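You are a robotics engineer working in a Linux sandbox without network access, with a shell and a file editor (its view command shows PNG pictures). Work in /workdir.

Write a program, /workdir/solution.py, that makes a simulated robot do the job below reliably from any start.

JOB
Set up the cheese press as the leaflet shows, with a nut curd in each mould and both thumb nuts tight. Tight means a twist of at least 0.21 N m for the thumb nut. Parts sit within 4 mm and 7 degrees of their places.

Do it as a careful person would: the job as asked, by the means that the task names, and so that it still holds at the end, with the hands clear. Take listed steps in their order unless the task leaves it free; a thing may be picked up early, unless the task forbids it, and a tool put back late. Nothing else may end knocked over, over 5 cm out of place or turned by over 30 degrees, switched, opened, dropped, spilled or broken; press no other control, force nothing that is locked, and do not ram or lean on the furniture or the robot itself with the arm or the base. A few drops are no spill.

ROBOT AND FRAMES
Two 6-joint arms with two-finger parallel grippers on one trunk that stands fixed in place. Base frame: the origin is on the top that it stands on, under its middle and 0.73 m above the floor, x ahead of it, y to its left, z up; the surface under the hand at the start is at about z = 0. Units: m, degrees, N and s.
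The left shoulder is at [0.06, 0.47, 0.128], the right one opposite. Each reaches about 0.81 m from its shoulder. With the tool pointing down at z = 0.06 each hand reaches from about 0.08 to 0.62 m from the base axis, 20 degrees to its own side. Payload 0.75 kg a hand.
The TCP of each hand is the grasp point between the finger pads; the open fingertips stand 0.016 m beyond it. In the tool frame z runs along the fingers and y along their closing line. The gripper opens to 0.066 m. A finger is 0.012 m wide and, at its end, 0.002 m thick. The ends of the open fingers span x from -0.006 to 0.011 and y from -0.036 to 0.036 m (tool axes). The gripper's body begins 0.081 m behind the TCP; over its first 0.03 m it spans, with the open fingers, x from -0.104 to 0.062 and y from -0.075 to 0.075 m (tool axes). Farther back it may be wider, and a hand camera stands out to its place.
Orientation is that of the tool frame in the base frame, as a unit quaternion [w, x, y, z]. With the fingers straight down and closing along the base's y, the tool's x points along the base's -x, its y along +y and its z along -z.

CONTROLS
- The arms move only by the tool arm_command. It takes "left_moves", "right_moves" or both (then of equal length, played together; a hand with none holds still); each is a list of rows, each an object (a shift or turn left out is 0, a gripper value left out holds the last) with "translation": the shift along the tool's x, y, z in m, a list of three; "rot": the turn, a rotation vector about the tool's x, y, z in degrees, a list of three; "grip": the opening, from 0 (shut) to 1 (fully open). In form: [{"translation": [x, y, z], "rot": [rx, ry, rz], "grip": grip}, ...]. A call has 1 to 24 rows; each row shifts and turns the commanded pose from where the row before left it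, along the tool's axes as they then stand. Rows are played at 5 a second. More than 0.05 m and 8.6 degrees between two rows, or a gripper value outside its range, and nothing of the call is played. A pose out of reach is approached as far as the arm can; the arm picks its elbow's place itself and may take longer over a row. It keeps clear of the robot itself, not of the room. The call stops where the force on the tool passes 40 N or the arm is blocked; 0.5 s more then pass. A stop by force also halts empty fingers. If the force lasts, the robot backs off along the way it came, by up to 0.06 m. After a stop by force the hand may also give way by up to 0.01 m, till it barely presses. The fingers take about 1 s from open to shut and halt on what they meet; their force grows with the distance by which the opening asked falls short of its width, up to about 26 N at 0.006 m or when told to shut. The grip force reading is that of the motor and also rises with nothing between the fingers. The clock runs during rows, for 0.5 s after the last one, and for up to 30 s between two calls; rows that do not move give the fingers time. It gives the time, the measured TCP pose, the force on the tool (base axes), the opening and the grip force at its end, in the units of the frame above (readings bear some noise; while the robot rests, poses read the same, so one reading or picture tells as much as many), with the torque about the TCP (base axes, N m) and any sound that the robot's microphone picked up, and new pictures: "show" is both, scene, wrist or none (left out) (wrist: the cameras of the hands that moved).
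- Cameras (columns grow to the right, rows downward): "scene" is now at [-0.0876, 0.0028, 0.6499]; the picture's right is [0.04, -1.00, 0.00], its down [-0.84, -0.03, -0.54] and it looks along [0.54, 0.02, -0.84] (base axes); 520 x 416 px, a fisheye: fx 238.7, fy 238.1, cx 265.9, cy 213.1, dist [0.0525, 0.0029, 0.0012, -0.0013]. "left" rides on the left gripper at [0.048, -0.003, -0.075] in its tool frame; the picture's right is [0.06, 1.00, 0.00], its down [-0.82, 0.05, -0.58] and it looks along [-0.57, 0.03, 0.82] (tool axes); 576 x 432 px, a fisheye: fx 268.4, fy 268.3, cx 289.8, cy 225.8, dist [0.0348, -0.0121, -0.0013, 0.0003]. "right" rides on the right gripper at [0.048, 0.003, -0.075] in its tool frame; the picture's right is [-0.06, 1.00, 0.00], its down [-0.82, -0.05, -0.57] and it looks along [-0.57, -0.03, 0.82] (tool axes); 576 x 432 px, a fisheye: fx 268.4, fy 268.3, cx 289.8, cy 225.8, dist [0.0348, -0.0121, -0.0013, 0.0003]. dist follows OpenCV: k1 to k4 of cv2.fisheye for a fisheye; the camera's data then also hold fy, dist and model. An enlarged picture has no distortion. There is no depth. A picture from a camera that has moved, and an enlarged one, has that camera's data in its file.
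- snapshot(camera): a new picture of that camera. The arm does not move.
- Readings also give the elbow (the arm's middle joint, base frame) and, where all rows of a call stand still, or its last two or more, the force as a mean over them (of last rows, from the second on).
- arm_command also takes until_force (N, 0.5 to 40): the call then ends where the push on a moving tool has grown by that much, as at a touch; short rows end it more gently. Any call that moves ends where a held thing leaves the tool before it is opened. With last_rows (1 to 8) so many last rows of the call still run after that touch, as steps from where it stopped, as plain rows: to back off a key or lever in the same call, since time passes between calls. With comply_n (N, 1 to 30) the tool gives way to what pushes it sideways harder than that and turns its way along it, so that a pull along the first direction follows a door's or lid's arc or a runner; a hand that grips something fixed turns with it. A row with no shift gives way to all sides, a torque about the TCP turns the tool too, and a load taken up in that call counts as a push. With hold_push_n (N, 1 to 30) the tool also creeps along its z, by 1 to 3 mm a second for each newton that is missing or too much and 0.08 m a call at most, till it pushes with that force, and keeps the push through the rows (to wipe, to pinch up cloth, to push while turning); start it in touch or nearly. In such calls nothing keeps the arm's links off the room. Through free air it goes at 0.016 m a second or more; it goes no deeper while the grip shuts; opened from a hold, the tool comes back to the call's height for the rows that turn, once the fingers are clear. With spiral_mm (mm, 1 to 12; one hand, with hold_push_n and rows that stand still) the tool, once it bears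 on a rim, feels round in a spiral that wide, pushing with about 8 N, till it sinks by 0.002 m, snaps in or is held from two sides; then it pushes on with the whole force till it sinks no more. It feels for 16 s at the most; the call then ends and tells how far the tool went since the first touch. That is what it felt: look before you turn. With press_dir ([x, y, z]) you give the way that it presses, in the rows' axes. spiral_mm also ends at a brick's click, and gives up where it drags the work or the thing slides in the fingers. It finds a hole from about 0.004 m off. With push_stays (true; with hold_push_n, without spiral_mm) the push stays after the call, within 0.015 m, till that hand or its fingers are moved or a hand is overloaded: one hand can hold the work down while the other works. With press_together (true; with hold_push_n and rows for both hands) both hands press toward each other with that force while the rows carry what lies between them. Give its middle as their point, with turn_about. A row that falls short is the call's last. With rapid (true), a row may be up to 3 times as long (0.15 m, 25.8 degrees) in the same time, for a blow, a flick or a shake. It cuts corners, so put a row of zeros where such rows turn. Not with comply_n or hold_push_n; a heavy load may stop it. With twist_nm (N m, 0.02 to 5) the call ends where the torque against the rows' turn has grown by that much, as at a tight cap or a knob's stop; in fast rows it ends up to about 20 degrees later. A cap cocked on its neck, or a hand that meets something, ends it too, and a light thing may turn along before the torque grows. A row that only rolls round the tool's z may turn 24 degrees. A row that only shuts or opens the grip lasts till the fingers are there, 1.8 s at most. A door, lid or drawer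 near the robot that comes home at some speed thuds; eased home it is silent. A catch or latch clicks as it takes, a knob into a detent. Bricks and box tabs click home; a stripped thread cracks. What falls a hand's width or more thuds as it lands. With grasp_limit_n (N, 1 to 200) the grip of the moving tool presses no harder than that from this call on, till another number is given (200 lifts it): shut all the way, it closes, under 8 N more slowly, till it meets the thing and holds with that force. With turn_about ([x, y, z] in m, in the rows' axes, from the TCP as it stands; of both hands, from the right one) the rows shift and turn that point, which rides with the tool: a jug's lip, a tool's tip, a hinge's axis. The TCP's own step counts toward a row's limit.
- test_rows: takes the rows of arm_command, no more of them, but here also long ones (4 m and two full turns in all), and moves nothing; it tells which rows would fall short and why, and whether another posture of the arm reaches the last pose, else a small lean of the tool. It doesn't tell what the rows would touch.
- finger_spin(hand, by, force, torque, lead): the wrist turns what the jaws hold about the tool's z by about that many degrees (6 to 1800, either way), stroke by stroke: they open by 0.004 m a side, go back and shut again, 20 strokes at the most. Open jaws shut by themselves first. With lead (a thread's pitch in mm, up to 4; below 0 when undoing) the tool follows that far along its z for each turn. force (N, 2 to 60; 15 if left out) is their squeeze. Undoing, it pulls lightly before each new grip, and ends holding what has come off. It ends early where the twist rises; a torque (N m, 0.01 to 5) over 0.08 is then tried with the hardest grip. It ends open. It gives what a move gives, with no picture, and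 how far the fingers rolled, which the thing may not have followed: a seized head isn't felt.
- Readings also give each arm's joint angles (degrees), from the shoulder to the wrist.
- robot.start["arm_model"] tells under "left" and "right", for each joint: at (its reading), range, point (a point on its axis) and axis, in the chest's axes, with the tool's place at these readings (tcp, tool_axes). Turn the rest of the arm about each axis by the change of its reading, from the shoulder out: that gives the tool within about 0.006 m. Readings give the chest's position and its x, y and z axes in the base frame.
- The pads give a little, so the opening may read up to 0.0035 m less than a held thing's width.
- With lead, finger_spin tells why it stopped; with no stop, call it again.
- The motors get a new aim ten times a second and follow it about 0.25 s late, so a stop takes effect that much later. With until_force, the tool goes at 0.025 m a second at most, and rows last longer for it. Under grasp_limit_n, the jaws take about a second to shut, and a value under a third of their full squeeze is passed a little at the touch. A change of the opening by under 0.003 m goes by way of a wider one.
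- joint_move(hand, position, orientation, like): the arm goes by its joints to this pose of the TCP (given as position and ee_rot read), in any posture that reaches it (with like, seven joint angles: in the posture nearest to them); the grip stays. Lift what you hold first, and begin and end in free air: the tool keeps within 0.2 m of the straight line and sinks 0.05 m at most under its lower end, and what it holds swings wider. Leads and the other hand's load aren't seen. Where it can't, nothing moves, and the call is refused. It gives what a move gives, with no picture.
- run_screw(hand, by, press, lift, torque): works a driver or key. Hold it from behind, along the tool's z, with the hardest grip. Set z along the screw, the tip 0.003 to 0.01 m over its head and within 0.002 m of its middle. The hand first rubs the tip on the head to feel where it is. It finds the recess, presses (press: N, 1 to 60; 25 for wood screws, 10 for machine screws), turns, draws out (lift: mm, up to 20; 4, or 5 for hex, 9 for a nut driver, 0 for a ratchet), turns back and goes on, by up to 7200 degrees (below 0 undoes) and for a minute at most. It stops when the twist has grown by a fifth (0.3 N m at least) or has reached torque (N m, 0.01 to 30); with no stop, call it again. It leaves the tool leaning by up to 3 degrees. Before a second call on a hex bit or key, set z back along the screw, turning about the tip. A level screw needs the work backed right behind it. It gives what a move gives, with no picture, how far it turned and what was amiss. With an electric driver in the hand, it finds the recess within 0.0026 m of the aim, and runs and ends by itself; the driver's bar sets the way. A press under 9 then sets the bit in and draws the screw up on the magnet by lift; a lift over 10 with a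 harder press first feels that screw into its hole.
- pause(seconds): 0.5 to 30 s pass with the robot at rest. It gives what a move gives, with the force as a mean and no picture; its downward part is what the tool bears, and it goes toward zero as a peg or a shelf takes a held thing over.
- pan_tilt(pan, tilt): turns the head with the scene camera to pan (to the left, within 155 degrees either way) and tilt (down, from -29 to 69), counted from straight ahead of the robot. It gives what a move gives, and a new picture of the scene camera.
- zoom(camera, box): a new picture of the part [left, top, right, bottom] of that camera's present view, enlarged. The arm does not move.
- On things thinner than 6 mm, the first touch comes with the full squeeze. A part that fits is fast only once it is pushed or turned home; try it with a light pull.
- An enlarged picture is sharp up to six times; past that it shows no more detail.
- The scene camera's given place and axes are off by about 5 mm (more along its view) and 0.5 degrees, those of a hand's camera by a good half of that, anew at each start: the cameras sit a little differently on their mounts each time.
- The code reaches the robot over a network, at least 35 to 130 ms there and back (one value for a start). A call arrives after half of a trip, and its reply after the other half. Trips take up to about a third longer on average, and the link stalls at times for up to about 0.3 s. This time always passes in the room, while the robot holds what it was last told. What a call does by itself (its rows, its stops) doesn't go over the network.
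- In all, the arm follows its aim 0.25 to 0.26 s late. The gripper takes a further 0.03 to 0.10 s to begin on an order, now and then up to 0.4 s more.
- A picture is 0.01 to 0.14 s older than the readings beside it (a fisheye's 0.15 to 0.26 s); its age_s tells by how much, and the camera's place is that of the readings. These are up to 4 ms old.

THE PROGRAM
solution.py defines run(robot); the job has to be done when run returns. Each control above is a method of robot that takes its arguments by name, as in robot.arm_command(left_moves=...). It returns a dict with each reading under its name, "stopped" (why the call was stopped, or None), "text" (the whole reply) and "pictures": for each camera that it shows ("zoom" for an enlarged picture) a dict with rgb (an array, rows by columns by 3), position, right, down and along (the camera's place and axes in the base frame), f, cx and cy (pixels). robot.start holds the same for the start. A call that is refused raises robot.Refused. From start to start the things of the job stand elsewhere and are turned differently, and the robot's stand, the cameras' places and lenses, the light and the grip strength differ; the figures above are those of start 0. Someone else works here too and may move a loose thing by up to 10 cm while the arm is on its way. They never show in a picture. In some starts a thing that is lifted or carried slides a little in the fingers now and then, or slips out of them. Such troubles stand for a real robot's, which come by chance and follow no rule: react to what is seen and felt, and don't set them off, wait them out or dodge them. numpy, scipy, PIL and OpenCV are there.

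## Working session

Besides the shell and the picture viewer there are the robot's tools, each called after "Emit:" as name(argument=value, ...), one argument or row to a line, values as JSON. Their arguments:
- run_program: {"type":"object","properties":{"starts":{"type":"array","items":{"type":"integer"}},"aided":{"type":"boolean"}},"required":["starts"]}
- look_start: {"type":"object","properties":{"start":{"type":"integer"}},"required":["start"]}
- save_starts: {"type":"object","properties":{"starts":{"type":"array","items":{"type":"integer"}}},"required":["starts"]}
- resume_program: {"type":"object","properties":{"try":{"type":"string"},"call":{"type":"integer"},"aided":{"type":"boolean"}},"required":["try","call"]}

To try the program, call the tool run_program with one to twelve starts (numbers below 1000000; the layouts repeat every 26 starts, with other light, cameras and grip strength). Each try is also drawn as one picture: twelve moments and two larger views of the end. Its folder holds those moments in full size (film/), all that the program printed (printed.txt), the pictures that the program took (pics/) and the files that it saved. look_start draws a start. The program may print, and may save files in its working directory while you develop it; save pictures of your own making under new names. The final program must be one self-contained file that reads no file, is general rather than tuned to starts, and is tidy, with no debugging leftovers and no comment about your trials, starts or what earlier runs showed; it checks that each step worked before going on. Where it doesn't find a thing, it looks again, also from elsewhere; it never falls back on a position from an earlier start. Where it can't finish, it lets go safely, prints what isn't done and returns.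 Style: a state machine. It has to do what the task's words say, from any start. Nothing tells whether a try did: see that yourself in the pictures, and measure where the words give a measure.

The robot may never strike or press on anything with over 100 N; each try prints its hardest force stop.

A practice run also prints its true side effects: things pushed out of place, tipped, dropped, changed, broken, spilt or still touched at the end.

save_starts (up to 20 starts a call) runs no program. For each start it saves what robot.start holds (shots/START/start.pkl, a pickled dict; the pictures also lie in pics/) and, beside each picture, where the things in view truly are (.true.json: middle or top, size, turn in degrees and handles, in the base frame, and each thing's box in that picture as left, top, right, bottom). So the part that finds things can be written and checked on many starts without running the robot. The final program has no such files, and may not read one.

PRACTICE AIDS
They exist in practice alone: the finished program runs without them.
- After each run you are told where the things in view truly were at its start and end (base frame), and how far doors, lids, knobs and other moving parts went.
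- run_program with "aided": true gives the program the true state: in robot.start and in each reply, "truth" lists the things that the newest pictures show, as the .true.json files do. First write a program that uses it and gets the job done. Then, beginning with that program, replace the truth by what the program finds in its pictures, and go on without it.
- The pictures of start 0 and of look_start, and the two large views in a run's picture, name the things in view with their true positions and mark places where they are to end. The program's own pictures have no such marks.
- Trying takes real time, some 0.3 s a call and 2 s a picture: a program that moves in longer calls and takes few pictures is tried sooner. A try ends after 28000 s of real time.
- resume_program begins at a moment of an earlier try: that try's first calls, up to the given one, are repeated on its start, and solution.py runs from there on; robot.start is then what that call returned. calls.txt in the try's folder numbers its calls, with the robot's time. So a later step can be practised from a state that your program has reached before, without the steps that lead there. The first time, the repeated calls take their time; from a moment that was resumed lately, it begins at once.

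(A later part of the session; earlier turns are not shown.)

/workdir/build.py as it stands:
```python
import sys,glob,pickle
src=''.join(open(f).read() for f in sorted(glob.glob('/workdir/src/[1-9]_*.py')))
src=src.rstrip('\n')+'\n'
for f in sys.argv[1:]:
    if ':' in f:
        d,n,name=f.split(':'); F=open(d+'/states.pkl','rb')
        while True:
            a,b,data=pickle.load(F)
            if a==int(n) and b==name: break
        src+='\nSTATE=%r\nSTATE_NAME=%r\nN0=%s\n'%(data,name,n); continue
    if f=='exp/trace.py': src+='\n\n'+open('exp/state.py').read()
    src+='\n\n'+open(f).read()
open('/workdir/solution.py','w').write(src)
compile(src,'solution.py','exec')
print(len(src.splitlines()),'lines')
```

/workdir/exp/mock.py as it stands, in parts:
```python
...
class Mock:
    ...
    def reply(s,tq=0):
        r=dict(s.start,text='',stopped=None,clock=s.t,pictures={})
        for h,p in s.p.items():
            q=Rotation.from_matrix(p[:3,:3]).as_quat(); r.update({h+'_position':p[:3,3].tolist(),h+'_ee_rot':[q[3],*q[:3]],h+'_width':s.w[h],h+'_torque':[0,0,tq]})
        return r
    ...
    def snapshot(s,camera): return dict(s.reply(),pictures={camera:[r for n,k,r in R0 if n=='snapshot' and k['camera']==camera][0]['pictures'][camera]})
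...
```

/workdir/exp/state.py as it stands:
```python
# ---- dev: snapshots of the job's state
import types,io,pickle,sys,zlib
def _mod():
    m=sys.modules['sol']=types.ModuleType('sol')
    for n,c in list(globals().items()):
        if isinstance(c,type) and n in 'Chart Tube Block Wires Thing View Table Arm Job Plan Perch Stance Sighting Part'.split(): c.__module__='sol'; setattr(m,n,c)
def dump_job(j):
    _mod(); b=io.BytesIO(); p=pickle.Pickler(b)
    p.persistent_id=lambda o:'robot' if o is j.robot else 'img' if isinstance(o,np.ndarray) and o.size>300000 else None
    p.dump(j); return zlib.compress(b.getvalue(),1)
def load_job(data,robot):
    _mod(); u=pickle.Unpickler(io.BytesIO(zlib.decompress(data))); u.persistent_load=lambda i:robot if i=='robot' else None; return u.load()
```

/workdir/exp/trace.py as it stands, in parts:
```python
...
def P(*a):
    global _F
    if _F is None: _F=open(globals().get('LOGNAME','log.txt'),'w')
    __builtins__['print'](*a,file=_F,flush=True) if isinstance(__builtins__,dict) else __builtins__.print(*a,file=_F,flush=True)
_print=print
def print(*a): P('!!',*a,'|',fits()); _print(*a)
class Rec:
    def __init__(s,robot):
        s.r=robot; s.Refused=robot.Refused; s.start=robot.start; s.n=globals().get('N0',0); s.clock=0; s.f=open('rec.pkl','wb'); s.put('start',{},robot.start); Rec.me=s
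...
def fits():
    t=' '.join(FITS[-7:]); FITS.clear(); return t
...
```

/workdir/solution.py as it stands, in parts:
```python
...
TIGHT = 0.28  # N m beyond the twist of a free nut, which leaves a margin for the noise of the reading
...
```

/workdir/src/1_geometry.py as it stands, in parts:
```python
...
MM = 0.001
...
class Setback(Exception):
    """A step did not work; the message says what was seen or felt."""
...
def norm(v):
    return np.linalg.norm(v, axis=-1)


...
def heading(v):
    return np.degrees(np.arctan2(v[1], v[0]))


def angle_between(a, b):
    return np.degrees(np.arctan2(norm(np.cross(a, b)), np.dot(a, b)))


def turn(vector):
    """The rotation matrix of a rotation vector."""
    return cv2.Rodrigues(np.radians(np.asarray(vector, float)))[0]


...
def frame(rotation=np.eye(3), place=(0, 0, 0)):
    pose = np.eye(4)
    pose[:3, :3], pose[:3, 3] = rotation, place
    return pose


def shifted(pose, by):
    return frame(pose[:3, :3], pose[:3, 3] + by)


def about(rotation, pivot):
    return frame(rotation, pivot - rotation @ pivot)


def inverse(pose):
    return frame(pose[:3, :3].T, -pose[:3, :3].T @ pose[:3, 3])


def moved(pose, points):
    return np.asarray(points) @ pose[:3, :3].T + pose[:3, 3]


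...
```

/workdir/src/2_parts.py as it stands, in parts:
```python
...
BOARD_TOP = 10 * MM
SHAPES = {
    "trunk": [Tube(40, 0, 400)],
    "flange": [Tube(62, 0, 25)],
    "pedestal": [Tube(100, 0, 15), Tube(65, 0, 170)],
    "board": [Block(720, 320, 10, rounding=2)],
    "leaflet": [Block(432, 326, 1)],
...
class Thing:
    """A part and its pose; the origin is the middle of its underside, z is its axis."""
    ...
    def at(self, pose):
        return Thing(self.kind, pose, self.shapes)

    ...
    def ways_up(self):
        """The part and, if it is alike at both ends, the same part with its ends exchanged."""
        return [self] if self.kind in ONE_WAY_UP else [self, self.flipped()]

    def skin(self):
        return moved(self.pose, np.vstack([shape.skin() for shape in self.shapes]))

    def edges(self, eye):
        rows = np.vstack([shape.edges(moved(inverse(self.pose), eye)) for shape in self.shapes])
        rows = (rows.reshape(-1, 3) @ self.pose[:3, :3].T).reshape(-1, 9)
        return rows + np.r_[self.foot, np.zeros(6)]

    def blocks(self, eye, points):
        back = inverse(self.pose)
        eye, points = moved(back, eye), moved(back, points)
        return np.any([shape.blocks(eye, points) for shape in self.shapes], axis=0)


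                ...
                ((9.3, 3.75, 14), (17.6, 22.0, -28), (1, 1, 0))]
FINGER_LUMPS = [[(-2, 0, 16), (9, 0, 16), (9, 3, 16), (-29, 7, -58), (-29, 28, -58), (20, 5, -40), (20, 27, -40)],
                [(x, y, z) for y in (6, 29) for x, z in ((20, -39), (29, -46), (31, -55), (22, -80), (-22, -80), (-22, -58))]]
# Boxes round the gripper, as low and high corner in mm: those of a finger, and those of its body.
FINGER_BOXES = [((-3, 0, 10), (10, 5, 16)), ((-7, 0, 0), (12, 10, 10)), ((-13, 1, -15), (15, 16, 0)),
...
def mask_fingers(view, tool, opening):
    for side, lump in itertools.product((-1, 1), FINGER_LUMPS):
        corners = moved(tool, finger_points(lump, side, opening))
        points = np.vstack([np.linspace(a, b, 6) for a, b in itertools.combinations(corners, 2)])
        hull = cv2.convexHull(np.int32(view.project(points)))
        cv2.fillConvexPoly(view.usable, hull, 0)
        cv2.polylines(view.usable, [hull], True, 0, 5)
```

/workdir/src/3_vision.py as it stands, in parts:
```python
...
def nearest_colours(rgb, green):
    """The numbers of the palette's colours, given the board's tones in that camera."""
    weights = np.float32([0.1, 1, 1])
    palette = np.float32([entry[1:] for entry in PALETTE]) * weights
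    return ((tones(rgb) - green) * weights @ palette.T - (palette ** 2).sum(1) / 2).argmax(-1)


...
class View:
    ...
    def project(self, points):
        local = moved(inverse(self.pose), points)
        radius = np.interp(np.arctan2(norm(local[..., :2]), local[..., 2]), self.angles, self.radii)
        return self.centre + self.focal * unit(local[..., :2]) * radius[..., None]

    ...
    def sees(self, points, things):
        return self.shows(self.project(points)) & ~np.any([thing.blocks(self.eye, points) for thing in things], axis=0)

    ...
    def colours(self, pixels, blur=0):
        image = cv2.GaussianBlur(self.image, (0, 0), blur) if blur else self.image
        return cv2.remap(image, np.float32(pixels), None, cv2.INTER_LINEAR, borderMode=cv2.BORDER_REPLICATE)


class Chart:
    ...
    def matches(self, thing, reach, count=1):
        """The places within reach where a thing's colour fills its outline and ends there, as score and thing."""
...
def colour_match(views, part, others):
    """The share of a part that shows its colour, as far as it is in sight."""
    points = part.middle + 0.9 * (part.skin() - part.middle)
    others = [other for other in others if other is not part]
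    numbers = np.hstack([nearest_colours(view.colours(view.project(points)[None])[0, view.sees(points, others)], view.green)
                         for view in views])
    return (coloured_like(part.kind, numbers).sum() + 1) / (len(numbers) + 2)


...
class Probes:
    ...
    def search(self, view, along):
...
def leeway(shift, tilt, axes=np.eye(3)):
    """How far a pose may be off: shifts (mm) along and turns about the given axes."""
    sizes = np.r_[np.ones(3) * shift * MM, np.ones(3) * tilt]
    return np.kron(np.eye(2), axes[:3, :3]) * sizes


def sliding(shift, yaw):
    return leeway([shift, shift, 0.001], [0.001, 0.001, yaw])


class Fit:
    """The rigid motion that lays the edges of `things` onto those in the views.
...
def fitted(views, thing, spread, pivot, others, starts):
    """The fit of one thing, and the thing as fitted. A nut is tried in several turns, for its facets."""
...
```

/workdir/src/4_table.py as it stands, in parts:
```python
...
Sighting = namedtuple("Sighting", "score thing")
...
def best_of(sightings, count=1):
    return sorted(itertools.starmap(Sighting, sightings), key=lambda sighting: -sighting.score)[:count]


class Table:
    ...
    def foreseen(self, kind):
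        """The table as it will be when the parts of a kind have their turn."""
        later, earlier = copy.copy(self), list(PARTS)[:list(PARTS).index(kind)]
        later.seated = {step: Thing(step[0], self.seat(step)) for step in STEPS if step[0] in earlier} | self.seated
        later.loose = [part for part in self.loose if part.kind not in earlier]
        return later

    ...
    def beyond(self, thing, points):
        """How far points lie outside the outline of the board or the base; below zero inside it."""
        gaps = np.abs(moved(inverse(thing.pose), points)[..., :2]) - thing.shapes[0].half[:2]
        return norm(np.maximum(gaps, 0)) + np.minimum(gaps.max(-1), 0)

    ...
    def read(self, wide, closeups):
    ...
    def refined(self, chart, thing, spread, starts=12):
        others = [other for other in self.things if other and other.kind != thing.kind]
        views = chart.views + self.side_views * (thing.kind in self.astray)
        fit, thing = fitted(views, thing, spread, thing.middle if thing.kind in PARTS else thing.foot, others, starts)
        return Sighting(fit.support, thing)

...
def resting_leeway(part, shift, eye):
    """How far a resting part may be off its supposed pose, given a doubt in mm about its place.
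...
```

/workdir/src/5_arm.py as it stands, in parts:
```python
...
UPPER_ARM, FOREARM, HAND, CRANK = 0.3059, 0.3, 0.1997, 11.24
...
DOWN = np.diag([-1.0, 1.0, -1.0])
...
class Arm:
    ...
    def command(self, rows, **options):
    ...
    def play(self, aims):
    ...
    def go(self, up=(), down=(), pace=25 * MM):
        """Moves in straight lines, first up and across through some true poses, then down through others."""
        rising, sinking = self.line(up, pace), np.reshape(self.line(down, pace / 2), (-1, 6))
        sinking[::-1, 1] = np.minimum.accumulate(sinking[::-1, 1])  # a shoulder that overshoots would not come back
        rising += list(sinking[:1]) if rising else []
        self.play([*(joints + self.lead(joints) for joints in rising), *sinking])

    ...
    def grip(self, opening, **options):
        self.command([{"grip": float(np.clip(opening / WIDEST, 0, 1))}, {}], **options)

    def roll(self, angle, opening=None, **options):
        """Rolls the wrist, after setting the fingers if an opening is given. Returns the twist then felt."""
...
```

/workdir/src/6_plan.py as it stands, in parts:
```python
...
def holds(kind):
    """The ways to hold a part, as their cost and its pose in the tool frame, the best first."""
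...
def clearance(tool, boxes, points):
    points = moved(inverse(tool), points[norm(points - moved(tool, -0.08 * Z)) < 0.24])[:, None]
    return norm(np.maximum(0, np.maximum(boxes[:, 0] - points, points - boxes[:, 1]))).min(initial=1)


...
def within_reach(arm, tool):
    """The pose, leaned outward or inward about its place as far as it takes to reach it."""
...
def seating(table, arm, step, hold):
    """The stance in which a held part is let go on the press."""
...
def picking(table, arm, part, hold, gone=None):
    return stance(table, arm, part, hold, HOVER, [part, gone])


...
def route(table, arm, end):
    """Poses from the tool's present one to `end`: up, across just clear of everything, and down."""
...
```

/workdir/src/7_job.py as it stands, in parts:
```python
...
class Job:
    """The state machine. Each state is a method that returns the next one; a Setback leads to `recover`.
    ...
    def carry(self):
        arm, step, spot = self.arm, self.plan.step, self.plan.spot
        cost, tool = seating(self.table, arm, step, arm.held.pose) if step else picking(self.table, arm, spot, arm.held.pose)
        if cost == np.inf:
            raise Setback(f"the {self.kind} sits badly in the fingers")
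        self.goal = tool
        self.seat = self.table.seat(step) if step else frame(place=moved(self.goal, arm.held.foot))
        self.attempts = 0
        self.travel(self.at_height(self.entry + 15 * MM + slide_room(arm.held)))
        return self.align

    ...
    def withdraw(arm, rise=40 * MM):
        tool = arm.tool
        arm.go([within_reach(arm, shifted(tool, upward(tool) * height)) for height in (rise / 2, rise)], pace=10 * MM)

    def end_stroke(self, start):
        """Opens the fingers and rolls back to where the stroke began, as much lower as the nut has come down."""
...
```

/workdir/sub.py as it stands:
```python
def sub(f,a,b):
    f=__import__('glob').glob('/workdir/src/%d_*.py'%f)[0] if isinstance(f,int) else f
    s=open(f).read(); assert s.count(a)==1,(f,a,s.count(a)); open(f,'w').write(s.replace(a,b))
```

```bash
cd /workdir && for r in 013 014 015 016 017 018 019 020 026 027 028; do d=$(ls -d runs/${r}_*); echo "== $d $(wc -l < $d/calls.txt)"; tail -c 700 $d/printed.txt; done
```

```text
== runs/013_start5 3
tion.py", line 1264, in run
    try: _run(robot if 'REPLAY' in globals() else Rec(robot))
         ~~~~^^^^^^^^^^^^^^^^^^^^^^^^^^^^^^^^^^^^^^^^^^^^^^^^
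  File "solution.py", line 1160, in run
    Job(robot).run()
    ~~~~~~~~~~~~~~^^
  File "solution.py", line 926, in run
    state = state()
  File "solution.py", line 1236, in g
    r=f(s,*a,**k)
  File "solution.py", line 937, in begin
    self.table.survey()
    ~~~~~~~~~~~~~~~~~^^
  File "solution.py", line 1187, in _survey
    W=truth_things(tr); T.board=[w for w in W if w.kind=='board'][0]; T.base=[w for w in W if w.kind=='base'][0]
                                ~~~~~~~~~~~~~~~~~~~~~~~~~~~~~~~~~^^^
IndexError: list index out of range
== runs/014_start5 355
reach: the left arm stopped: stopped in row 2 (left hand): the force on the tool passed its limit at 42 N (the readings are from after the stop); the commanded pose is now the measured one
== runs/015_start5 567
== runs/016_start5 449
choose: no disc is to be seen
== runs/017_start5 892
== runs/018_start5 680
== runs/019_start5 599
begin: the right arm stopped: out of reach
== runs/020_start5 838
== runs/026_start27 666
== runs/027_start33 983
CRASH AttributeError("'Tube' object has no attribute 'facets'")
== runs/028_start33 990
Setback in look: 453 is not a number from 0 to 432
CRASH AttributeError("Can't get local object 'PATCH.<locals>.look'")
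```

```bash
cd /workdir && grep -n "tighten" runs/032_start109/log.txt; cat > /tmp/ot.py <<'EOF'
def _t(s):
    arm=s.arm; h=arm.side
    def rd():
        out=[]
        for _ in range(4):
            arm.command([{}]*3); out.append(arm.reply[h+'_torque'][2])
        return out
    P('free',[arm.roll(3) for _ in range(6)],rd()); P(arm.reply['text'])
    r=s.robot.pause(seconds=2); P(r['text']); P('pause',[s.robot.pause(seconds=2)[h+'_torque'][2] for _ in range(6)])
    P('back',arm.roll(-18),rd())
    for k in range(2):
        start=arm.aim[5]; j0=arm.joints[5]
        arm.grip(0,grasp_limit_n=200)
        for i in range(22):
            t=arm.roll(12); tx=arm.reply['text']; o=rd()
            P(k,12*(i+1),'%.1f'%(arm.joints[5]-j0),'%.3f'%np.mean([t]+o),o,'w %.1f'%(arm.opening*1000),'CRACK' if 'crack' in tx else '')
            if i%4==3:
                r=s.robot.snapshot(camera='scene'); P('   ',[(x['name'][-4:],x['yaw'],x['centre'][2]) for x in r['truth'] if 'thumb' in x['name'] or 'base' in x['name']])
        s.end_stroke(start)
    P([x for x in r['truth'] if 'thumb' in x['name']])
    s.withdraw(arm)
_t.__name__='tighten'
Job.tighten=_t
EOF
N=$(grep "tighten" runs/032_start109/log.txt | tail -1 | sed -E 's/\[([0-9]+).*/\1/'); echo $N; python3 build.py exp/trace.py /tmp/ot.py runs/032_start109:$N:tighten
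```

```text
461:[709 935s] tighten
476:[770 1004s] tighten
770
2008 lines
```

Emit:
resume_program(
  try="032_start109",
  call=770,
  aided=true,
)

```text
start 109: the program ran to its end; ended at 1308 s after 259 calls; force stops 0; side effects: none; picture: runs/033_start109/film.png
truly, at the start (base frame, m): press base middle [0.305, -0.01, 0.083], turned -90.0 degrees; drain disc middle [0.192, 0.267, 0.015], turned 69.0 degrees; drain disc middle [0.194, -0.296, 0.015], turned 54.0 degrees; cheese mould middle [0.171, 0.165, 0.031], turned -23.0 degrees; cheese mould middle [0.192, -0.069, 0.035], turned -1.0 degrees; nut curd middle [0.43, 0.163, 0.024], turned -95.0 degrees; nut curd middle [0.435, -0.368, 0.024], turned 165.0 degrees; wooden follower middle [0.352, 0.294, 0.028], turned -120.0 degrees; wooden follower middle [0.281, -0.24, 0.028], turned -75.0 degrees; press spring middle [0.258, 0.363, 0.012], turned 88.0 degrees; press spring middle [0.269, -0.296, 0.022], turned 2.0 degrees; cross bar middle [0.425, -0.01, 0.016], turned -90.0 degrees; thumb nut middle [0.506, 0.329, 0.018], turned 129.0 degrees; thumb nut middle [0.491, -0.049, 0.018], turned 52.0 degrees; green prep board middle [0.35, -0.01, 0.005], turned -90.0 degrees; cream cloth middle [0.357, 0.5, 0.009], its own corners [[0.234, 0.405, 0.001], [0.241, 0.556, 0.001], [0.479, 0.601, 0.001], [0.478, 0.44, 0.001]], 43% lying open
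truly, at the end (base frame, m): press base middle [0.305, -0.01, 0.083], turned -90.0 degrees; drain disc middle [0.306, 0.032, 0.031], turned 85.0 degrees; cheese mould middle [0.306, 0.032, 0.051], turned 32.0 degrees; cheese mould middle [0.305, -0.052, 0.051], turned -98.0 degrees; nut curd middle [0.308, 0.033, 0.05], turned -73.0 degrees; nut curd middle [0.304, -0.053, 0.05], turned 134.0 degrees; wooden follower middle [0.306, 0.032, 0.082], turned -110.0 degrees; wooden follower middle [0.306, -0.052, 0.082], turned -75.0 degrees; press spring middle [0.304, 0.09, 0.124], turned 89.0 degrees; press spring middle [0.304, -0.111, 0.124], turned -11.0 degrees; cross bar middle [0.304, -0.011, 0.106], turned -90.0 degrees; thumb nut middle [0.305, 0.09, 0.144], turned 31.0 degrees; thumb nut middle [0.304, -0.11, 0.144], turned 54.0 degrees; green prep board middle [0.35, -0.01, 0.005], turned -90.0 degrees; cream cloth middle [0.357, 0.5, 0.009], its own corners [[0.234, 0.405, 0.001], [0.241, 0.556, 0.001], [0.479, 0.601, 0.001], [0.478, 0.44, 0.001]], 43% lying open; leaflet middle [0.623, -0.01, 0.133], turned -90.0 degrees
```

```bash
cd /workdir && cut -c1-220 runs/033_start109/log.txt | grep -v "^left_\|^chest\|^head\|^$"
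```

```text
free [0.02, 0.03, 0.0, 0.0, 0.04, 0.03] [0.05, 0.03, 0.04, 0.01]
clock: 1014.4
right_position: [0.3097, -0.1167, 0.1372]
right_ee_rot: [0.021, 1.0, -0.003, -0.001]
right_wrist_force: [1.8, 0.5, -0.8]
right_mean force: [1.23, 1.13, -0.62]
right_torque: [0.18, -0.04, 0.01]
right_width: 0.0466
right_finger_force: 0.0
right_joint angles: [55.4, 17.2, 0.0, 84.4, -1.3, 80.4, -124.1]
right_elbow: [0.1429, -0.35, 0.3969]
right joints allow a turn about the tool's z of: [290.0, -50.0]
clock: 1017.0
right_position: [0.3096, -0.1167, 0.1374]
right_ee_rot: [0.021, 1.0, -0.003, -0.001]
right_wrist_force: [0.7, -0.2, -0.3]
right_mean force: [0.83, 0.9, -0.67]
right_torque: [0.12, -0.05, -0.01]
right_width: 0.0466
right_finger_force: 0.1
right_joint angles: [55.4, 17.2, 0.0, 84.4, -1.3, 80.4, -124.1]
right_elbow: [0.1429, -0.35, 0.3969]
pause [0.0, 0.04, 0.01, 0.03, 0.05, 0.02]
back -0.02 [0.01, -0.02, -0.01, -0.03]
0 12 11.3 0.076 [0.06, 0.12, 0.02, 0.04] w 27.3 
0 24 22.7 0.112 [0.12, 0.11, 0.08, 0.07] w 27.3 
0 36 35.1 0.126 [0.15, 0.11, 0.1, 0.08] w 27.3 
0 48 47.0 0.152 [0.17, 0.14, 0.11, 0.1] w 27.3 
    [('base', -90.0, 0.083), (' nut', 31.0, 0.144), (' nut', -150.0, 0.144)]
0 60 59.1 0.124 [0.12, 0.11, 0.08, 0.07] w 27.2 
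0 72 70.9 0.144 [0.18, 0.13, 0.12, 0.07] w 26.6 
0 84 83.0 0.166 [0.2, 0.11, 0.11, 0.13] w 26.6 
0 96 95.0 0.170 [0.17, 0.11, 0.15, 0.12] w 26.6 
    [('base', -90.0, 0.083), (' nut', 31.0, 0.144), (' nut', 174.0, 0.144)]
0 108 107.1 0.244 [0.37, 0.2, 0.15, 0.17] w 26.6 
0 120 119.0 0.238 [0.23, 0.24, 0.16, 0.21] w 26.6 
0 132 130.6 0.238 [0.25, 0.23, 0.19, 0.12] w 26.6 
0 144 142.6 0.280 [0.31, 0.26, 0.18, 0.22] w 26.7 
    [('base', -90.0, 0.083), (' nut', 31.0, 0.144), (' nut', 132.0, 0.144)]
0 156 154.4 0.270 [0.33, 0.28, 0.2, 0.16] w 27.2 
0 168 167.1 0.114 [0.13, 0.1, 0.12, 0.06] w 26.7 
0 180 178.6 0.300 [0.37, 0.26, 0.2, 0.22] w 26.7 
0 192 190.7 0.246 [0.25, 0.2, 0.22, 0.2] w 27.2 
    [('base', -90.0, 0.083), (' nut', 31.0, 0.144), (' nut', 124.0, 0.144)]
0 204 202.9 0.102 [0.14, 0.09, 0.05, 0.08] w 26.6 
0 216 214.7 0.292 [0.35, 0.29, 0.22, 0.18] w 26.7 
0 228 226.8 0.200 [0.19, 0.19, 0.16, 0.2] w 27.2 
0 240 238.8 0.120 [0.13, 0.13, 0.06, 0.12] w 26.6 
    [('base', -90.0, 0.083), (' nut', 31.0, 0.144), (' nut', 118.0, 0.144)]
0 252 250.8 0.298 [0.36, 0.26, 0.22, 0.21] w 26.9 
0 264 262.9 0.230 [0.28, 0.2, 0.22, 0.13] w 27.0 
   stroke 910 3:0.02/47 3:0.03/47 3:0.00/47 3:0.00/47 3:0.04/47 3:0.03/47 -18:-0.02/47 12:0.14/27 12:0.18/27 12:0.19/27 12:0.24/27 12:0.24/27 12:0.22/27 12:0.28/27 12:0.30/27 12:0.33/27 12:0.35/27 12:0.40/27 12:0.43/27 1
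1 12 10.8 0.280 [0.31, 0.24, 0.23, 0.21] w 26.7 
1 24 22.7 0.218 [0.24, 0.2, 0.18, 0.15] w 27.2 
1 36 35.0 0.160 [0.18, 0.15, 0.14, 0.1] w 26.6 
1 48 46.9 0.274 [0.32, 0.26, 0.22, 0.2] w 27.0 
    [('base', -90.0, 0.083), (' nut', 31.0, 0.144), (' nut', 113.0, 0.144)]
1 60 59.1 0.156 [0.17, 0.18, 0.13, 0.11] w 26.9 
1 72 70.8 0.234 [0.24, 0.26, 0.18, 0.15] w 26.6 
1 84 83.2 0.190 [0.17, 0.17, 0.16, 0.15] w 27.2 
1 96 95.3 0.126 [0.13, 0.17, 0.11, 0.05] w 26.7 
    [('base', -90.0, 0.083), (' nut', 31.0, 0.144), (' nut', 110.0, 0.144)]
1 108 107.1 0.224 [0.25, 0.24, 0.14, 0.15] w 26.5 
1 120 119.0 0.288 [0.32, 0.27, 0.23, 0.2] w 26.3 
1 132 130.8 0.376 [0.45, 0.33, 0.29, 0.23] w 26.3 
1 144 142.5 0.414 [0.47, 0.37, 0.33, 0.27] w 26.3 
    [('base', -90.0, 0.083), (' nut', 31.0, 0.144), (' nut', 87.0, 0.144)]
1 156 154.1 0.472 [0.56, 0.41, 0.41, 0.33] w 26.3 
1 168 166.8 0.386 [0.61, 0.22, 0.2, 0.22] w 26.3 
1 180 178.7 0.232 [0.3, 0.21, 0.2, 0.17] w 26.2 
1 192 190.4 0.298 [0.32, 0.27, 0.29, 0.23] w 26.0 
    [('base', -90.0, 0.083), (' nut', 31.0, 0.144), (' nut', 66.0, 0.144)]
1 204 202.8 0.304 [0.19, 0.23, 0.17, 0.19] w 26.2 
1 216 214.7 0.276 [0.29, 0.28, 0.27, 0.21] w 26.0 
1 228 226.7 0.324 [0.35, 0.31, 0.28, 0.27] w 26.0 
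1 240 239.1 0.156 [0.18, 0.12, 0.14, 0.14] w 26.2 
    [('base', -90.0, 0.083), (' nut', 31.0, 0.144), (' nut', 55.0, 0.144)]
1 252 250.9 0.310 [0.34, 0.32, 0.27, 0.24] w 26.0 
1 264 262.7 0.346 [0.38, 0.35, 0.3, 0.26] w 26.0 
   stroke 1028 12:0.41/27 12:0.32/27 12:0.23/27 12:0.37/27 12:0.19/27 12:0.34/27 12:0.30/27 12:0.17/27 12:0.34/27 12:0.42/26 12:0.58/26 12:0.63/26 12:0.65/26 12:0.68/26 12:0.28/26 12:0.38/26 12:0.74/26 12:0.33/26 12:0.41
[{'name': 'thumb nut', 'centre': [0.305, 0.09, 0.144], 'size': [0.032, 0.032, 0.016], 'yaw': 31.0, 'tilt': 0, 'foot_top_z': [0.136, 0.152]}, {'name': 'thumb nut', 'centre': [0.304, -0.11, 0.144], 'size': [0.032, 0.032, 0
```

```bash
cd /workdir && cat > /tmp/e.py <<'EOF'
from sub import sub
sub(7,'''TIGHT = 0.28  # N m beyond the twist of a free nut, which leaves a margin for the noise of the reading
''','''TIGHT = 0.21  # N m
''')
sub(7,'''        """Turns in ever smaller steps and reads the twist at rest, till three readings in a row say tight."""
''','''        """Turns in ever smaller steps and reads the twist at rest. The readings are noisy, so it aims well over TIGHT."""
''')
sub(7,'''            start, twists = arm.aim[5], [0.0] * 3
            arm.grip(0, grasp_limit_n=200)
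            while arm.aim[5] - start < self.plan.stroke - 5 and np.mean(twists[-3:]) < TIGHT:
                twists.append(arm.roll(np.interp(max(twists[-2:]) / TIGHT, [0.4, 0.8, 1.2], [18, 5, 1])) - free)
            self.end_stroke(start)
            if np.mean(twists[-3:]) >= TIGHT:
''','''            start, twists, peak = arm.aim[5], [0.0] * 3, 0.0
            arm.grip(0, grasp_limit_n=200)
            while arm.aim[5] - start < self.plan.stroke - 5 and peak < 1.5 * TIGHT:
                twists.append(arm.roll(np.interp(max(twists[-2:]) / TIGHT, [0.6, 1.2, 1.8], [18, 7, 2])) - free)
                peak = max(peak, np.mean(twists[-3:]))
            self.end_stroke(start)
            if peak >= 1.3 * TIGHT:
''')
sub(7,'''            except (Setback, self.robot.Refused) as setback:
                print(f"Setback in {state.__name__}: {setback}")
                self.setbacks[len(self.table.open_steps) + len(self.slack)] += 1
                state = self.let_go if self.patience < -2 else self.recover if self.table.leaflet else self.begin
''','''            except Exception as setback:  # whatever it is, the hands have to be brought to a safe end
                print(f"Setback in {state.__name__}: {setback}")
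                state = self.after_setback(state)

    def after_setback(self, state):
        self.setbacks[len(self.table.open_steps) + len(self.slack)] += 1
        if state in (self.let_go, self.finish):
            return self.finish if state == self.let_go else None
        if self.patience < -2:
            return self.let_go
        return self.recover if self.table.leaflet else self.begin
''')
sub(5,'''        view.support = fit.support
''','')
EOF
python3 /tmp/e.py 2>&1 || PYTHONPATH=. python3 /tmp/e.py; grep -n "view.support\|\.support" exp/trace.py | head -3; python3 build.py; awk 'length>120' solution.py | wc -l; awk 'length>110' solution.py | wc -l; python3 -m pyflakes solution.py; python3 -m pycodestyle --version; cat exp/drop.py
```

```text
40:    s.tag='%s:%.2f/%d%s'%(things[0].kind if len(things)==1 else 'all' if things[0].kind=='board' else 'press',s.support,s.count,str((moved(s.motion,pivot)-pivot)*1000).replace(' ',',').replace(',,',',').replace('[,','['))
1878 lines
22
80
# dev: lets go of parts on the way, to practise the recovery
_carry=Job.carry; _cmd=Arm.command
class DR: rng=None; arm=None; done=set()
def carry(s):
    if DR.rng is None: DR.rng=np.random.default_rng(int(s.robot.start['pictures']['scene']['rgb'].sum()))
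    key=(s.kind,len(s.table.open_steps))
    if key not in DR.done:
        DR.done.add(key)
        if DR.rng.random()<globals().get('PDROP',{}).get(s.kind,.5): DR.arm=s.arm
    r=_carry(s)
    if DR.arm=='dropped':
        DR.arm=None; s.arm.grip(0); raise Setback('DROP '+s.kind)
    return r
def command(s,rows,**k):
    if DR.arm is s:
        i=int(DR.rng.integers(min(4,len(rows)-2),min(10,len(rows)-1))); rows=[dict(r) for r in rows]; rows[i]['grip']=min(1,s.opening/WIDEST+.12); DR.arm='dropped'
    return _cmd(s,rows,**k)
Job.carry=carry; Arm.command=command
def perch(s): print('ALL PLACED')
Job.perch=perch
python3.13: No module named pyflakes
python3.13: No module named pycodestyle
```

```bash
cd /workdir && grep -n '.\{121,\}' src/*.py
```

```text
src/2_parts.py:99:                [(x, y, z) for y in (6, 29) for x, z in ((20, -39), (29, -46), (31, -55), (22, -80), (-22, -80), (-22, -58))]]
src/3_vision.py:149:        low, high, steps = np.array([s.start for s in window]), np.array([s.stop for s in window]), int(reach / self.CELL)
src/3_vision.py:175:    numbers = np.hstack([nearest_colours(view.colours(view.project(points)[None])[0, view.sees(points, others)], view.green)
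src/4_table.py:16:        self.fixtures = [Thing("flange", frame()), *(Thing("pedestal", frame(place=arm.shoulder * [1, 1, 0])) for arm in arms)]
src/4_table.py:32:        return [step for step in self.open_steps if step[0] in kinds], [part for part in self.loose if part.kind in kinds]
src/4_table.py:148:        guesses = [frame(turn(Z * yaw) @ turn(X * 54.7), self.board.foot + 0.21 * X) @ frame(place=0.163 * Y) for yaw in range(-94, -85, 2)]
src/4_table.py:228:        refuted = sum(norm(part.middle - other.middle) < 6 * MM and angle_between(part.axis, other.axis) < 10 for other in self.refuted)
src/4_table.py:234:        inside = np.any([thing.blocks(part.middle, part.middle + 0.9 * (part.skin() - part.middle)) for thing in self.press], axis=0)
src/4_table.py:251:            return [part for _, part in best_of((chart.matches(p.at(shifted(p.pose, shift)), 0.012)[0] for p in parts), count)]
src/5_arm.py:37:        lift = np.arctan2(norm(wrist[:2]), wrist[2]) - np.arctan2(FOREARM * np.sin(bend), UPPER_ARM + FOREARM * np.cos(bend))
src/6_plan.py:62:    corners = np.array([(x, y, high[2]) for low, high in boxes for x in np.linspace(low[0], high[0], 6) for y in (low[1], high[1])])
src/6_plan.py:154:        now, later = (min(cost + picking(room, arm, part, hold).cost for cost, hold in holds(part.kind)[:5] for arm in arms)
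src/6_plan.py:206:        while clearance(shifted(pose, (heights[index] - pose[2, 3]) * Z), boxes, obstacles) < 18 * MM and heights[index] < 0.3:
src/7_job.py:117:        arm.held = max(part.at(inverse(self.goal) @ part.pose).ways_up(), key=lambda way: way.axis @ self.plan.hold[:3, 2])
src/7_job.py:128:        cost, tool = seating(self.table, arm, step, arm.held.pose) if step else picking(self.table, arm, spot, arm.held.pose)
src/7_job.py:171:        if self.height < np.clip(self.entry - 5 * MM, end + 3 * MM, end + 8 * MM) and self.slant < (2.5 if self.kind == "bar" else 8):
src/7_job.py:211:        """Turns in ever smaller steps and reads the twist at rest. The readings are noisy, so it aims well over TIGHT."""
src/7_job.py:271:        undone = [f"{count} x {kind} to be put on the press" for kind, count in Counter(k for k, _ in self.table.open_steps).items()]
src/7_job.py:301:                arm.go(*route(table, arm, within_reach(arm, frame(turn(Z * heading(place - arm.shoulder)) @ DOWN, place))))
src/7_job.py:412:        group, spread = ([part], resting_leeway(part, 1.5, table.chart.eye)) if loose else (table.press, sliding(0.7, 0.3))
src/7_job.py:430:        fit, load = fitted([view], *arm.load, doubt * leeway([0.7, 0.4, 0.4], [0.4, 1.2, 0.5], arm.tool), pad, press, 16)
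src/7_job.py:452:                guide.pose = Fit([view], [guide], sliding(0.5, 0.01), guide.foot, table.press + arm.load, 6).motion @ guide.pose
```

```bash
cd /workdir && cat > /tmp/e.py <<'EOF'
from sub import sub
sub(2,'''FINGER_LUMPS = [[(-2, 0, 16), (9, 0, 16), (9, 3, 16), (-29, 7, -58), (-29, 28, -58), (20, 5, -40), (20, 27, -40)],
                [(x, y, z) for y in (6, 29) for x, z in ((20, -39), (29, -46), (31, -55), (22, -80), (-22, -80), (-22, -58))]]
''','''FINGER_BLADE = [(-2, 0, 16), (9, 0, 16), (9, 3, 16), (-29, 7, -58), (-29, 28, -58), (20, 5, -40), (20, 27, -40)]
FINGER_ROOT = [(x, y, z) for y in (6, 29)
               for x, z in ((20, -39), (29, -46), (31, -55), (22, -80), (-22, -80), (-22, -58))]
''')
sub(2,'itertools.product((-1, 1), FINGER_LUMPS)','itertools.product((-1, 1), (FINGER_BLADE, FINGER_ROOT))')
sub(2,'''    def edges(self, eye):
        rows = np.vstack([shape''','''    def core(self):
        """Points a little under the skin."""
        return self.middle + 0.9 * (self.skin() - self.middle)

    def edges(self, eye):
        rows = np.vstack([shape''')
sub(3,'''        low, high, steps = np.array([s.start for s in window]), np.array([s.stop for s in window]), int(reach / self.CELL)
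''','''        low, high = np.array([(s.start, s.stop) for s in window]).T
        steps = int(reach / self.CELL)
''')
sub(3,'''    points = part.middle + 0.9 * (part.skin() - part.middle)
    others = [other for other in others if other is not part]
    numbers = np.hstack([nearest_colours(view.colours(view.project(points)[None])[0, view.sees(points, others)], view.green)
                         for view in views])
''','''    points, others = part.core(), [other for other in others if other is not part]
    samples = [view.colours(view.project(points)[None])[0, view.sees(points, others)] for view in views]
    numbers = np.hstack([nearest_colours(rgb, view.green) for rgb, view in zip(samples, views)])
''')
sub(4,'''        self.fixtures = [Thing("flange", frame()), *(Thing("pedestal", frame(place=arm.shoulder * [1, 1, 0])) for arm in arms)]
''','''        self.fixtures = [Thing("flange", frame())]
        self.fixtures += [Thing("pedestal", frame(place=arm.shoulder * [1, 1, 0])) for arm in arms]
''')
sub(4,'''        return [step for step in self.open_steps if step[0] in kinds], [part for part in self.loose if part.kind in kinds]
''','''        return ([step for step in self.open_steps if step[0] in kinds],
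                [part for part in self.loose if part.kind in kinds])
''')
sub(4,'''        guesses = [frame(turn(Z * yaw) @ turn(X * 54.7), self.board.foot + 0.21 * X) @ frame(place=0.163 * Y) for yaw in range(-94, -85, 2)]
''','''        """The leaflet leans back on its stand behind the board; the arms have to keep clear of it."""
        behind = self.board.pose[:3, 1] * np.sign(self.board.pose[0, 1])
        leaning = frame(turn(Z * (heading(behind) - 90)) @ turn(X * 54.7)) @ frame(place=SHAPES["leaflet"][0].half * Y)
        guesses = [frame(turn(Z * yaw), self.board.foot + 0.21 * behind) @ leaning for yaw in range(-4, 5, 2)]
''')
sub(4,'''        refuted = sum(norm(part.middle - other.middle) < 6 * MM and angle_between(part.axis, other.axis) < 10 for other in self.refuted)
''','''        refuted = sum(norm(part.middle - other.middle) < 6 * MM and angle_between(part.axis, other.axis) < 10
                      for other in self.refuted)
''')
sub(4,'''thing.blocks(part.middle, part.middle + 0.9 * (part.skin() - part.middle)) for''','''thing.blocks(part.middle, part.core()) for''')
sub(4,'''            return [part for _, part in best_of((chart.matches(p.at(shifted(p.pose, shift)), 0.012)[0] for p in parts), count)]
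''','''            matches = [chart.matches(part.at(shifted(part.pose, shift)), 0.012)[0] for part in parts]
            return [part for _, part in best_of(matches, count)]
''')
sub(5,'''        lift = np.arctan2(norm(wrist[:2]), wrist[2]) - np.arctan2(FOREARM * np.sin(bend), UPPER_ARM + FOREARM * np.cos(bend))
''','''        lift = np.arctan2(norm(wrist[:2]), wrist[2])
        lift -= np.arctan2(FOREARM * np.sin(bend), UPPER_ARM + FOREARM * np.cos(bend))
''')
sub(6,'''    corners = np.array([(x, y, high[2]) for low, high in boxes for x in np.linspace(low[0], high[0], 6) for y in (low[1], high[1])])
''','''    corners = np.array([(x, y, high[2]) for low, high in boxes
                        for x in np.linspace(low[0], high[0], 6) for y in (low[1], high[1])])
''')
sub(6,'''        now, later = (min(cost + picking(room, arm, part, hold).cost for cost, hold in holds(part.kind)[:5] for arm in arms)
                      for room in (table, table.foreseen(part.kind)))
''','''        ways = list(itertools.product(arms, holds(part.kind)[:5]))
        now, later = (min(cost + picking(room, arm, part, hold).cost for arm, (cost, hold) in ways)
                      for room in (table, table.foreseen(part.kind)))
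''')
sub(6,'''        while clearance(shifted(pose, (heights[index] - pose[2, 3]) * Z), boxes, obstacles) < 18 * MM and heights[index] < 0.3:
            heights[index] += 10 * MM
''','''        while clearance(pose, boxes, obstacles) < 18 * MM and pose[2, 3] < 0.3:
            pose = shifted(pose, 10 * MM * Z)
        heights[index] = pose[2, 3]
''')
sub(7,'''        arm.held = max(part.at(inverse(self.goal) @ part.pose).ways_up(), key=lambda way: way.axis @ self.plan.hold[:3, 2])
''','''        held = part.at(inverse(self.goal) @ part.pose)
        arm.held = max(held.ways_up(), key=lambda way: way.axis @ self.plan.hold[:3, 2])
''')
sub(7,'''        arm, step, spot = self.arm, self.plan.step, self.plan.spot
        cost, tool = seating(self.table, arm, step, arm.held.pose) if step else picking(self.table, arm, spot, arm.held.pose)
''','''        arm, step, hold = self.arm, self.plan.step, self.arm.held.pose
        cost, tool = seating(self.table, arm, step, hold) if step else picking(self.table, arm, self.plan.spot, hold)
''')
sub(7,'''        if self.height < np.clip(self.entry - 5 * MM, end + 3 * MM, end + 8 * MM) and self.slant < (2.5 if self.kind == "bar" else 8):
''','''        level = self.slant < (2.5 if self.kind == "bar" else 8)
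        if level and self.height < np.clip(self.entry - 5 * MM, end + 3 * MM, end + 8 * MM):
''')
sub(7,'''        """Turns in ever smaller steps and reads the twist at rest. The readings are noisy, so it aims well over TIGHT."""
''','''        """Turns in ever smaller steps and reads the twist at rest. As readings are noisy, it aims well over TIGHT."""
''')
sub(7,'''        undone = [f"{count} x {kind} to be put on the press" for kind, count in Counter(k for k, _ in self.table.open_steps).items()]
''','''        missing = Counter(kind for kind, _ in self.table.open_steps)
        undone = [f"{count} x {kind} to be put on the press" for kind, count in missing.items()]
''')
sub(7,'''                arm.go(*route(table, arm, within_reach(arm, frame(turn(Z * heading(place - arm.shoulder)) @ DOWN, place))))
''','''                lookout = frame(turn(Z * heading(place - arm.shoulder)) @ DOWN, place)
                arm.go(*route(table, arm, within_reach(arm, lookout)))
''')
sub(7,'''        group, spread = ([part], resting_leeway(part, 1.5, table.chart.eye)) if loose else (table.press, sliding(0.7, 0.3))
''','''        group = [part] if loose else table.press
        spread = resting_leeway(part, 1.5, table.chart.eye) if loose else sliding(0.7, 0.3)
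''')
sub(7,'''        fit, load = fitted([view], *arm.load, doubt * leeway([0.7, 0.4, 0.4], [0.4, 1.2, 0.5], arm.tool), pad, press, 16)
''','''        spread = doubt * leeway([0.7, 0.4, 0.4], [0.4, 1.2, 0.5], arm.tool)
        fit, load = fitted([view], *arm.load, spread, pad, press, 16)
''')
sub(7,'''                guide.pose = Fit([view], [guide], sliding(0.5, 0.01), guide.foot, table.press + arm.load, 6).motion @ guide.pose
''','''                play = Fit([view], [guide], sliding(0.5, 0.01), guide.foot, table.press + arm.load, starts=6)
                guide.pose = play.motion @ guide.pose
''')
EOF
PYTHONPATH=. python3 /tmp/e.py; grep -n '.\{121,\}' src/*.py; python3 -c "S=33;exec(open('exp/mock.py').read())"; grep -c Setback /tmp/mock.txt
# trace: log tracebacks of unexpected exceptions
python3 - <<'EOF'
from sub import sub
sub('exp/trace.py',"def print(*a): P('!!',*a,'|',fits()); _print(*a)","""def print(*a):
    P('!!',*a,'|',fits()); _print(*a)
    if sys.exc_info()[0] not in (None,Setback): P('!! EXC',traceback.format_exc())""")
EOF
```

```text
The press is set up and both thumb nuts are tight.
0
```

```bash
cd /workdir && for d in runs/02[1-9]_* runs/03[0-2]_*; do l=$(grep -h "no longer where" $d/printed.txt | head -1 | sed -E 's/.*the ([a-z]+) is no longer.*/\1/'); echo -n "${d#runs/}:$l "; done | sed 's/_start/-/g'; echo; python3 - <<'EOF'
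import json,glob
f=sorted(glob.glob('/workdir/shots/0/pics/*scene*.true.json'))[0]
for t in json.load(open(f)):
    if isinstance(t,dict) and ('base' in t['name'] or 'bar' in t['name'] or 'board' in t['name']): print(t)
EOF
```

```text
021-26: 021-27: 021-28: 021-29: 021-30: 021-32: 021-33: 021-34: 021-35: 021-36: 021-37: 021-38: 022-26: 022-28: 023-26: 023-28: 023-32:disc 024-26:bar 024-27: 024-28:spring 024-29:nut 024-30:curd 024-31:follower 025-27: 025-33:curd 025-34: 025-35: 025-36:mould 025-37: 025-38:follower 025-52:disc 026-27: 027-33: 028-33: 029-53: 029-54: 029-55: 029-56:disc 029-57:follower 029-58: 029-59: 029-60: 029-61: 029-62: 029-63: 029-64: 030-78: 030-80: 030-82:follower 030-84:mould 030-85:curd 030-88:bar 031-79: 031-83:nut 031-86:disc 031-89: 031-90:nut 032-104:follower 032-105:disc 032-106:curd 032-107:disc 032-108: 032-109: 032-110: 032-111: 032-112: 032-113:nut 032-114: 032-116: 
```

```bash
cd /workdir && python3 - <<'EOF'
import glob,re,numpy as np
for d in sorted(glob.glob('runs/029*')+glob.glob('runs/032*')):
    L=open(d+'/log.txt').read().split('\n')
    b=[float(m.group(1)) for l in L if l.startswith('   seat') for m in [re.search(r'base:([0-9.]+)',l)] if m]
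    p=[float(m.group(2)) for l in L if l.startswith('   meas') and 'yaw' not in l for m in [re.search(r'(base|press):([0-9.]+)',l)] if m]
    a=[float(x) for l in L for x in re.findall(r'all:([0-9.]+)',l)]
    print(d[5:],'base %.2f..%.2f first %.2f'%(min(b),max(b),b[0]),'press %.2f..%.2f'%(min(p),max(p)),'all %.2f %.2f %.2f'%(min(a),np.percentile(a,5),np.median(a)))
EOF
```

```text
029_start53 base 0.77..0.84 first 0.81 press 0.70..0.83 all 0.69 0.72 0.80
029_start54 base 0.78..0.82 first 0.80 press 0.70..0.85 all 0.69 0.72 0.79
029_start55 base 0.61..0.78 first 0.72 press 0.64..0.86 all 0.63 0.66 0.75
029_start56 base 0.82..0.85 first 0.82 press 0.68..0.78 all 0.62 0.65 0.73
029_start57 base 0.81..0.83 first 0.81 press 0.71..0.81 all 0.64 0.70 0.79
029_start58 base 0.75..0.80 first 0.76 press 0.67..0.86 all 0.64 0.71 0.79
029_start59 base 0.74..0.78 first 0.74 press 0.74..0.82 all 0.72 0.74 0.79
029_start60 base 0.75..0.80 first 0.76 press 0.70..0.83 all 0.67 0.72 0.79
029_start61 base 0.64..0.74 first 0.66 press 0.70..0.81 all 0.65 0.69 0.76
029_start62 base 0.77..0.82 first 0.77 press 0.67..0.78 all 0.63 0.67 0.76
029_start63 base 0.79..0.83 first 0.80 press 0.65..0.85 all 0.66 0.71 0.76
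029_start64 base 0.80..0.86 first 0.82 press 0.60..0.82 all 0.66 0.69 0.78
032_start104 base 0.70..0.81 first 0.77 press 0.66..0.84 all 0.58 0.70 0.80
032_start105 base 0.78..0.87 first 0.83 press 0.67..0.83 all 0.61 0.69 0.79
032_start106 base 0.79..0.83 first 0.79 press 0.70..0.82 all 0.64 0.69 0.77
032_start107 base 0.68..0.80 first 0.69 press 0.63..0.79 all 0.57 0.64 0.73
032_start108 base 0.80..0.85 first 0.81 press 0.68..0.89 all 0.65 0.73 0.80
032_start109 base 0.79..0.83 first 0.79 press 0.71..0.81 all 0.65 0.69 0.79
032_start110 base 0.76..0.82 first 0.79 press 0.71..0.88 all 0.67 0.72 0.81
032_start111 base 0.73..0.77 first 0.74 press 0.65..0.86 all 0.58 0.68 0.78
032_start112 base 0.75..0.82 first 0.75 press 0.66..0.85 all 0.65 0.70 0.77
032_start113 base 0.72..0.87 first 0.72 press 0.68..0.85 all 0.64 0.69 0.75
032_start114 base 0.78..0.81 first 0.78 press 0.69..0.85 all 0.64 0.67 0.78
032_start116 base 0.77..0.83 first 0.80 press 0.66..0.88 all 0.65 0.70 0.79
```

```bash
cd /workdir && cat > /tmp/e.py <<'EOF'
from sub import sub
sub(4,'''        """Follows the base with all that is on it, or finds it anew."""
        score, base = self.refined(chart, self.base, sliding(1.5, 0.7)) if self.base else (0, None)
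        if score < 0.45:
            place = self.board.foot + BOARD_TOP * Z
            plates = [Thing("base", frame(turn(Z * yaw), place), SHAPES["base"][:1]) for yaw in range(0, 180, 4)]
            guesses = [Thing("base", plate.pose) for _, plate in best_of((chart.matches(p, 0.4)[0] for p in plates), 3)]
            (score, base), = best_of(self.refined(chart, guess, sliding(3, 2), 40) for guess in guesses)
            if self.beyond(self.board, base.skin()).max() > 10 * MM:
                base = self.dipped(chart, base)
            if score < 0.3:
                raise Setback("the press base is not to be seen")
''','''        """Follows the base with all that is on it; where it fits poorly, looks for a better place."""
        score, base = self.refined(chart, self.base, sliding(1.5, 0.7)) if self.base else (0, None)
        if score < 0.65:
            (score, base), = best_of([(score + 0.05, base), self.scan_for_base(chart)])
        if score < 0.35:
            raise Setback("the press base is not to be seen")
''')
sub(4,'''    def dipped(self, chart, base):
        """Fits a base that juts over an edge of the board: it may dip toward that edge, about its far side."""
''','''    def scan_for_base(self, chart):
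        place = self.board.foot + BOARD_TOP * Z
        plates = [Thing("base", frame(turn(Z * yaw), place), SHAPES["base"][:1]) for yaw in range(0, 180, 4)]
        hints = best_of((chart.matches(plate, 0.4)[0] for plate in plates), 3)
        level, = best_of(self.refined(chart, Thing("base", hint.pose), sliding(3, 2), 40) for _, hint in hints)
        if self.beyond(self.board, level.thing.skin()).max() < 10 * MM:
            return level
        dipped = self.dipped(chart, level.thing)
        return dipped if angle_between(Z, dipped.thing.axis) > 0.4 else level

    def dipped(self, chart, base):
        """Fits a base that juts over an edge of the board: it may dip toward that edge, about its far side."""
''')
sub(4,'''        return base.at(fit.motion @ base.pose) if angle_between(Z, fit.motion[:3, 2]) > 0.4 else base
''','''        return Sighting(fit.support, base.at(fit.motion @ base.pose))
''')
sub(7,'''            if fit.support < 0.3:
                raise Setback("the press is no longer where it was")''','''            if fit.support < 0.45:
                raise Setback("the press is no longer where it was")''')
EOF
PYTHONPATH=. python3 /tmp/e.py; cat > exp/shift.py <<'EOF'
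# dev: the map's press is displaced, as if the real one had been moved
_carry=Job.carry
class SH: rng=None; done=set()
def carry(s):
    if SH.rng is None: SH.rng=np.random.default_rng(int(s.robot.start['pictures']['scene']['rgb'].sum()))
    n=len(s.table.open_steps)
    if n in (13,12) and n not in SH.done and s.plan.step:
        SH.done.add(n); d=turn(Z*SH.rng.uniform(0,360))@X*SH.rng.uniform(.03,.1); M=shifted(about(turn(Z*SH.rng.uniform(-15,15)),s.table.base.foot),d)
        for t in s.table.press: t.pose=M@t.pose
        print('SHIFT',moved(inverse(s.table.base.pose),s.table.base.foot+d)*1000)
    return _carry(s)
Job.carry=carry
_prep=Job.prepare
def prepare(s): return _prep(s) if len(s.table.open_steps)>10 else None
Job.prepare=prepare
EOF
python3 build.py exp/shift.py exp/trace.py
```

```text
2033 lines
```

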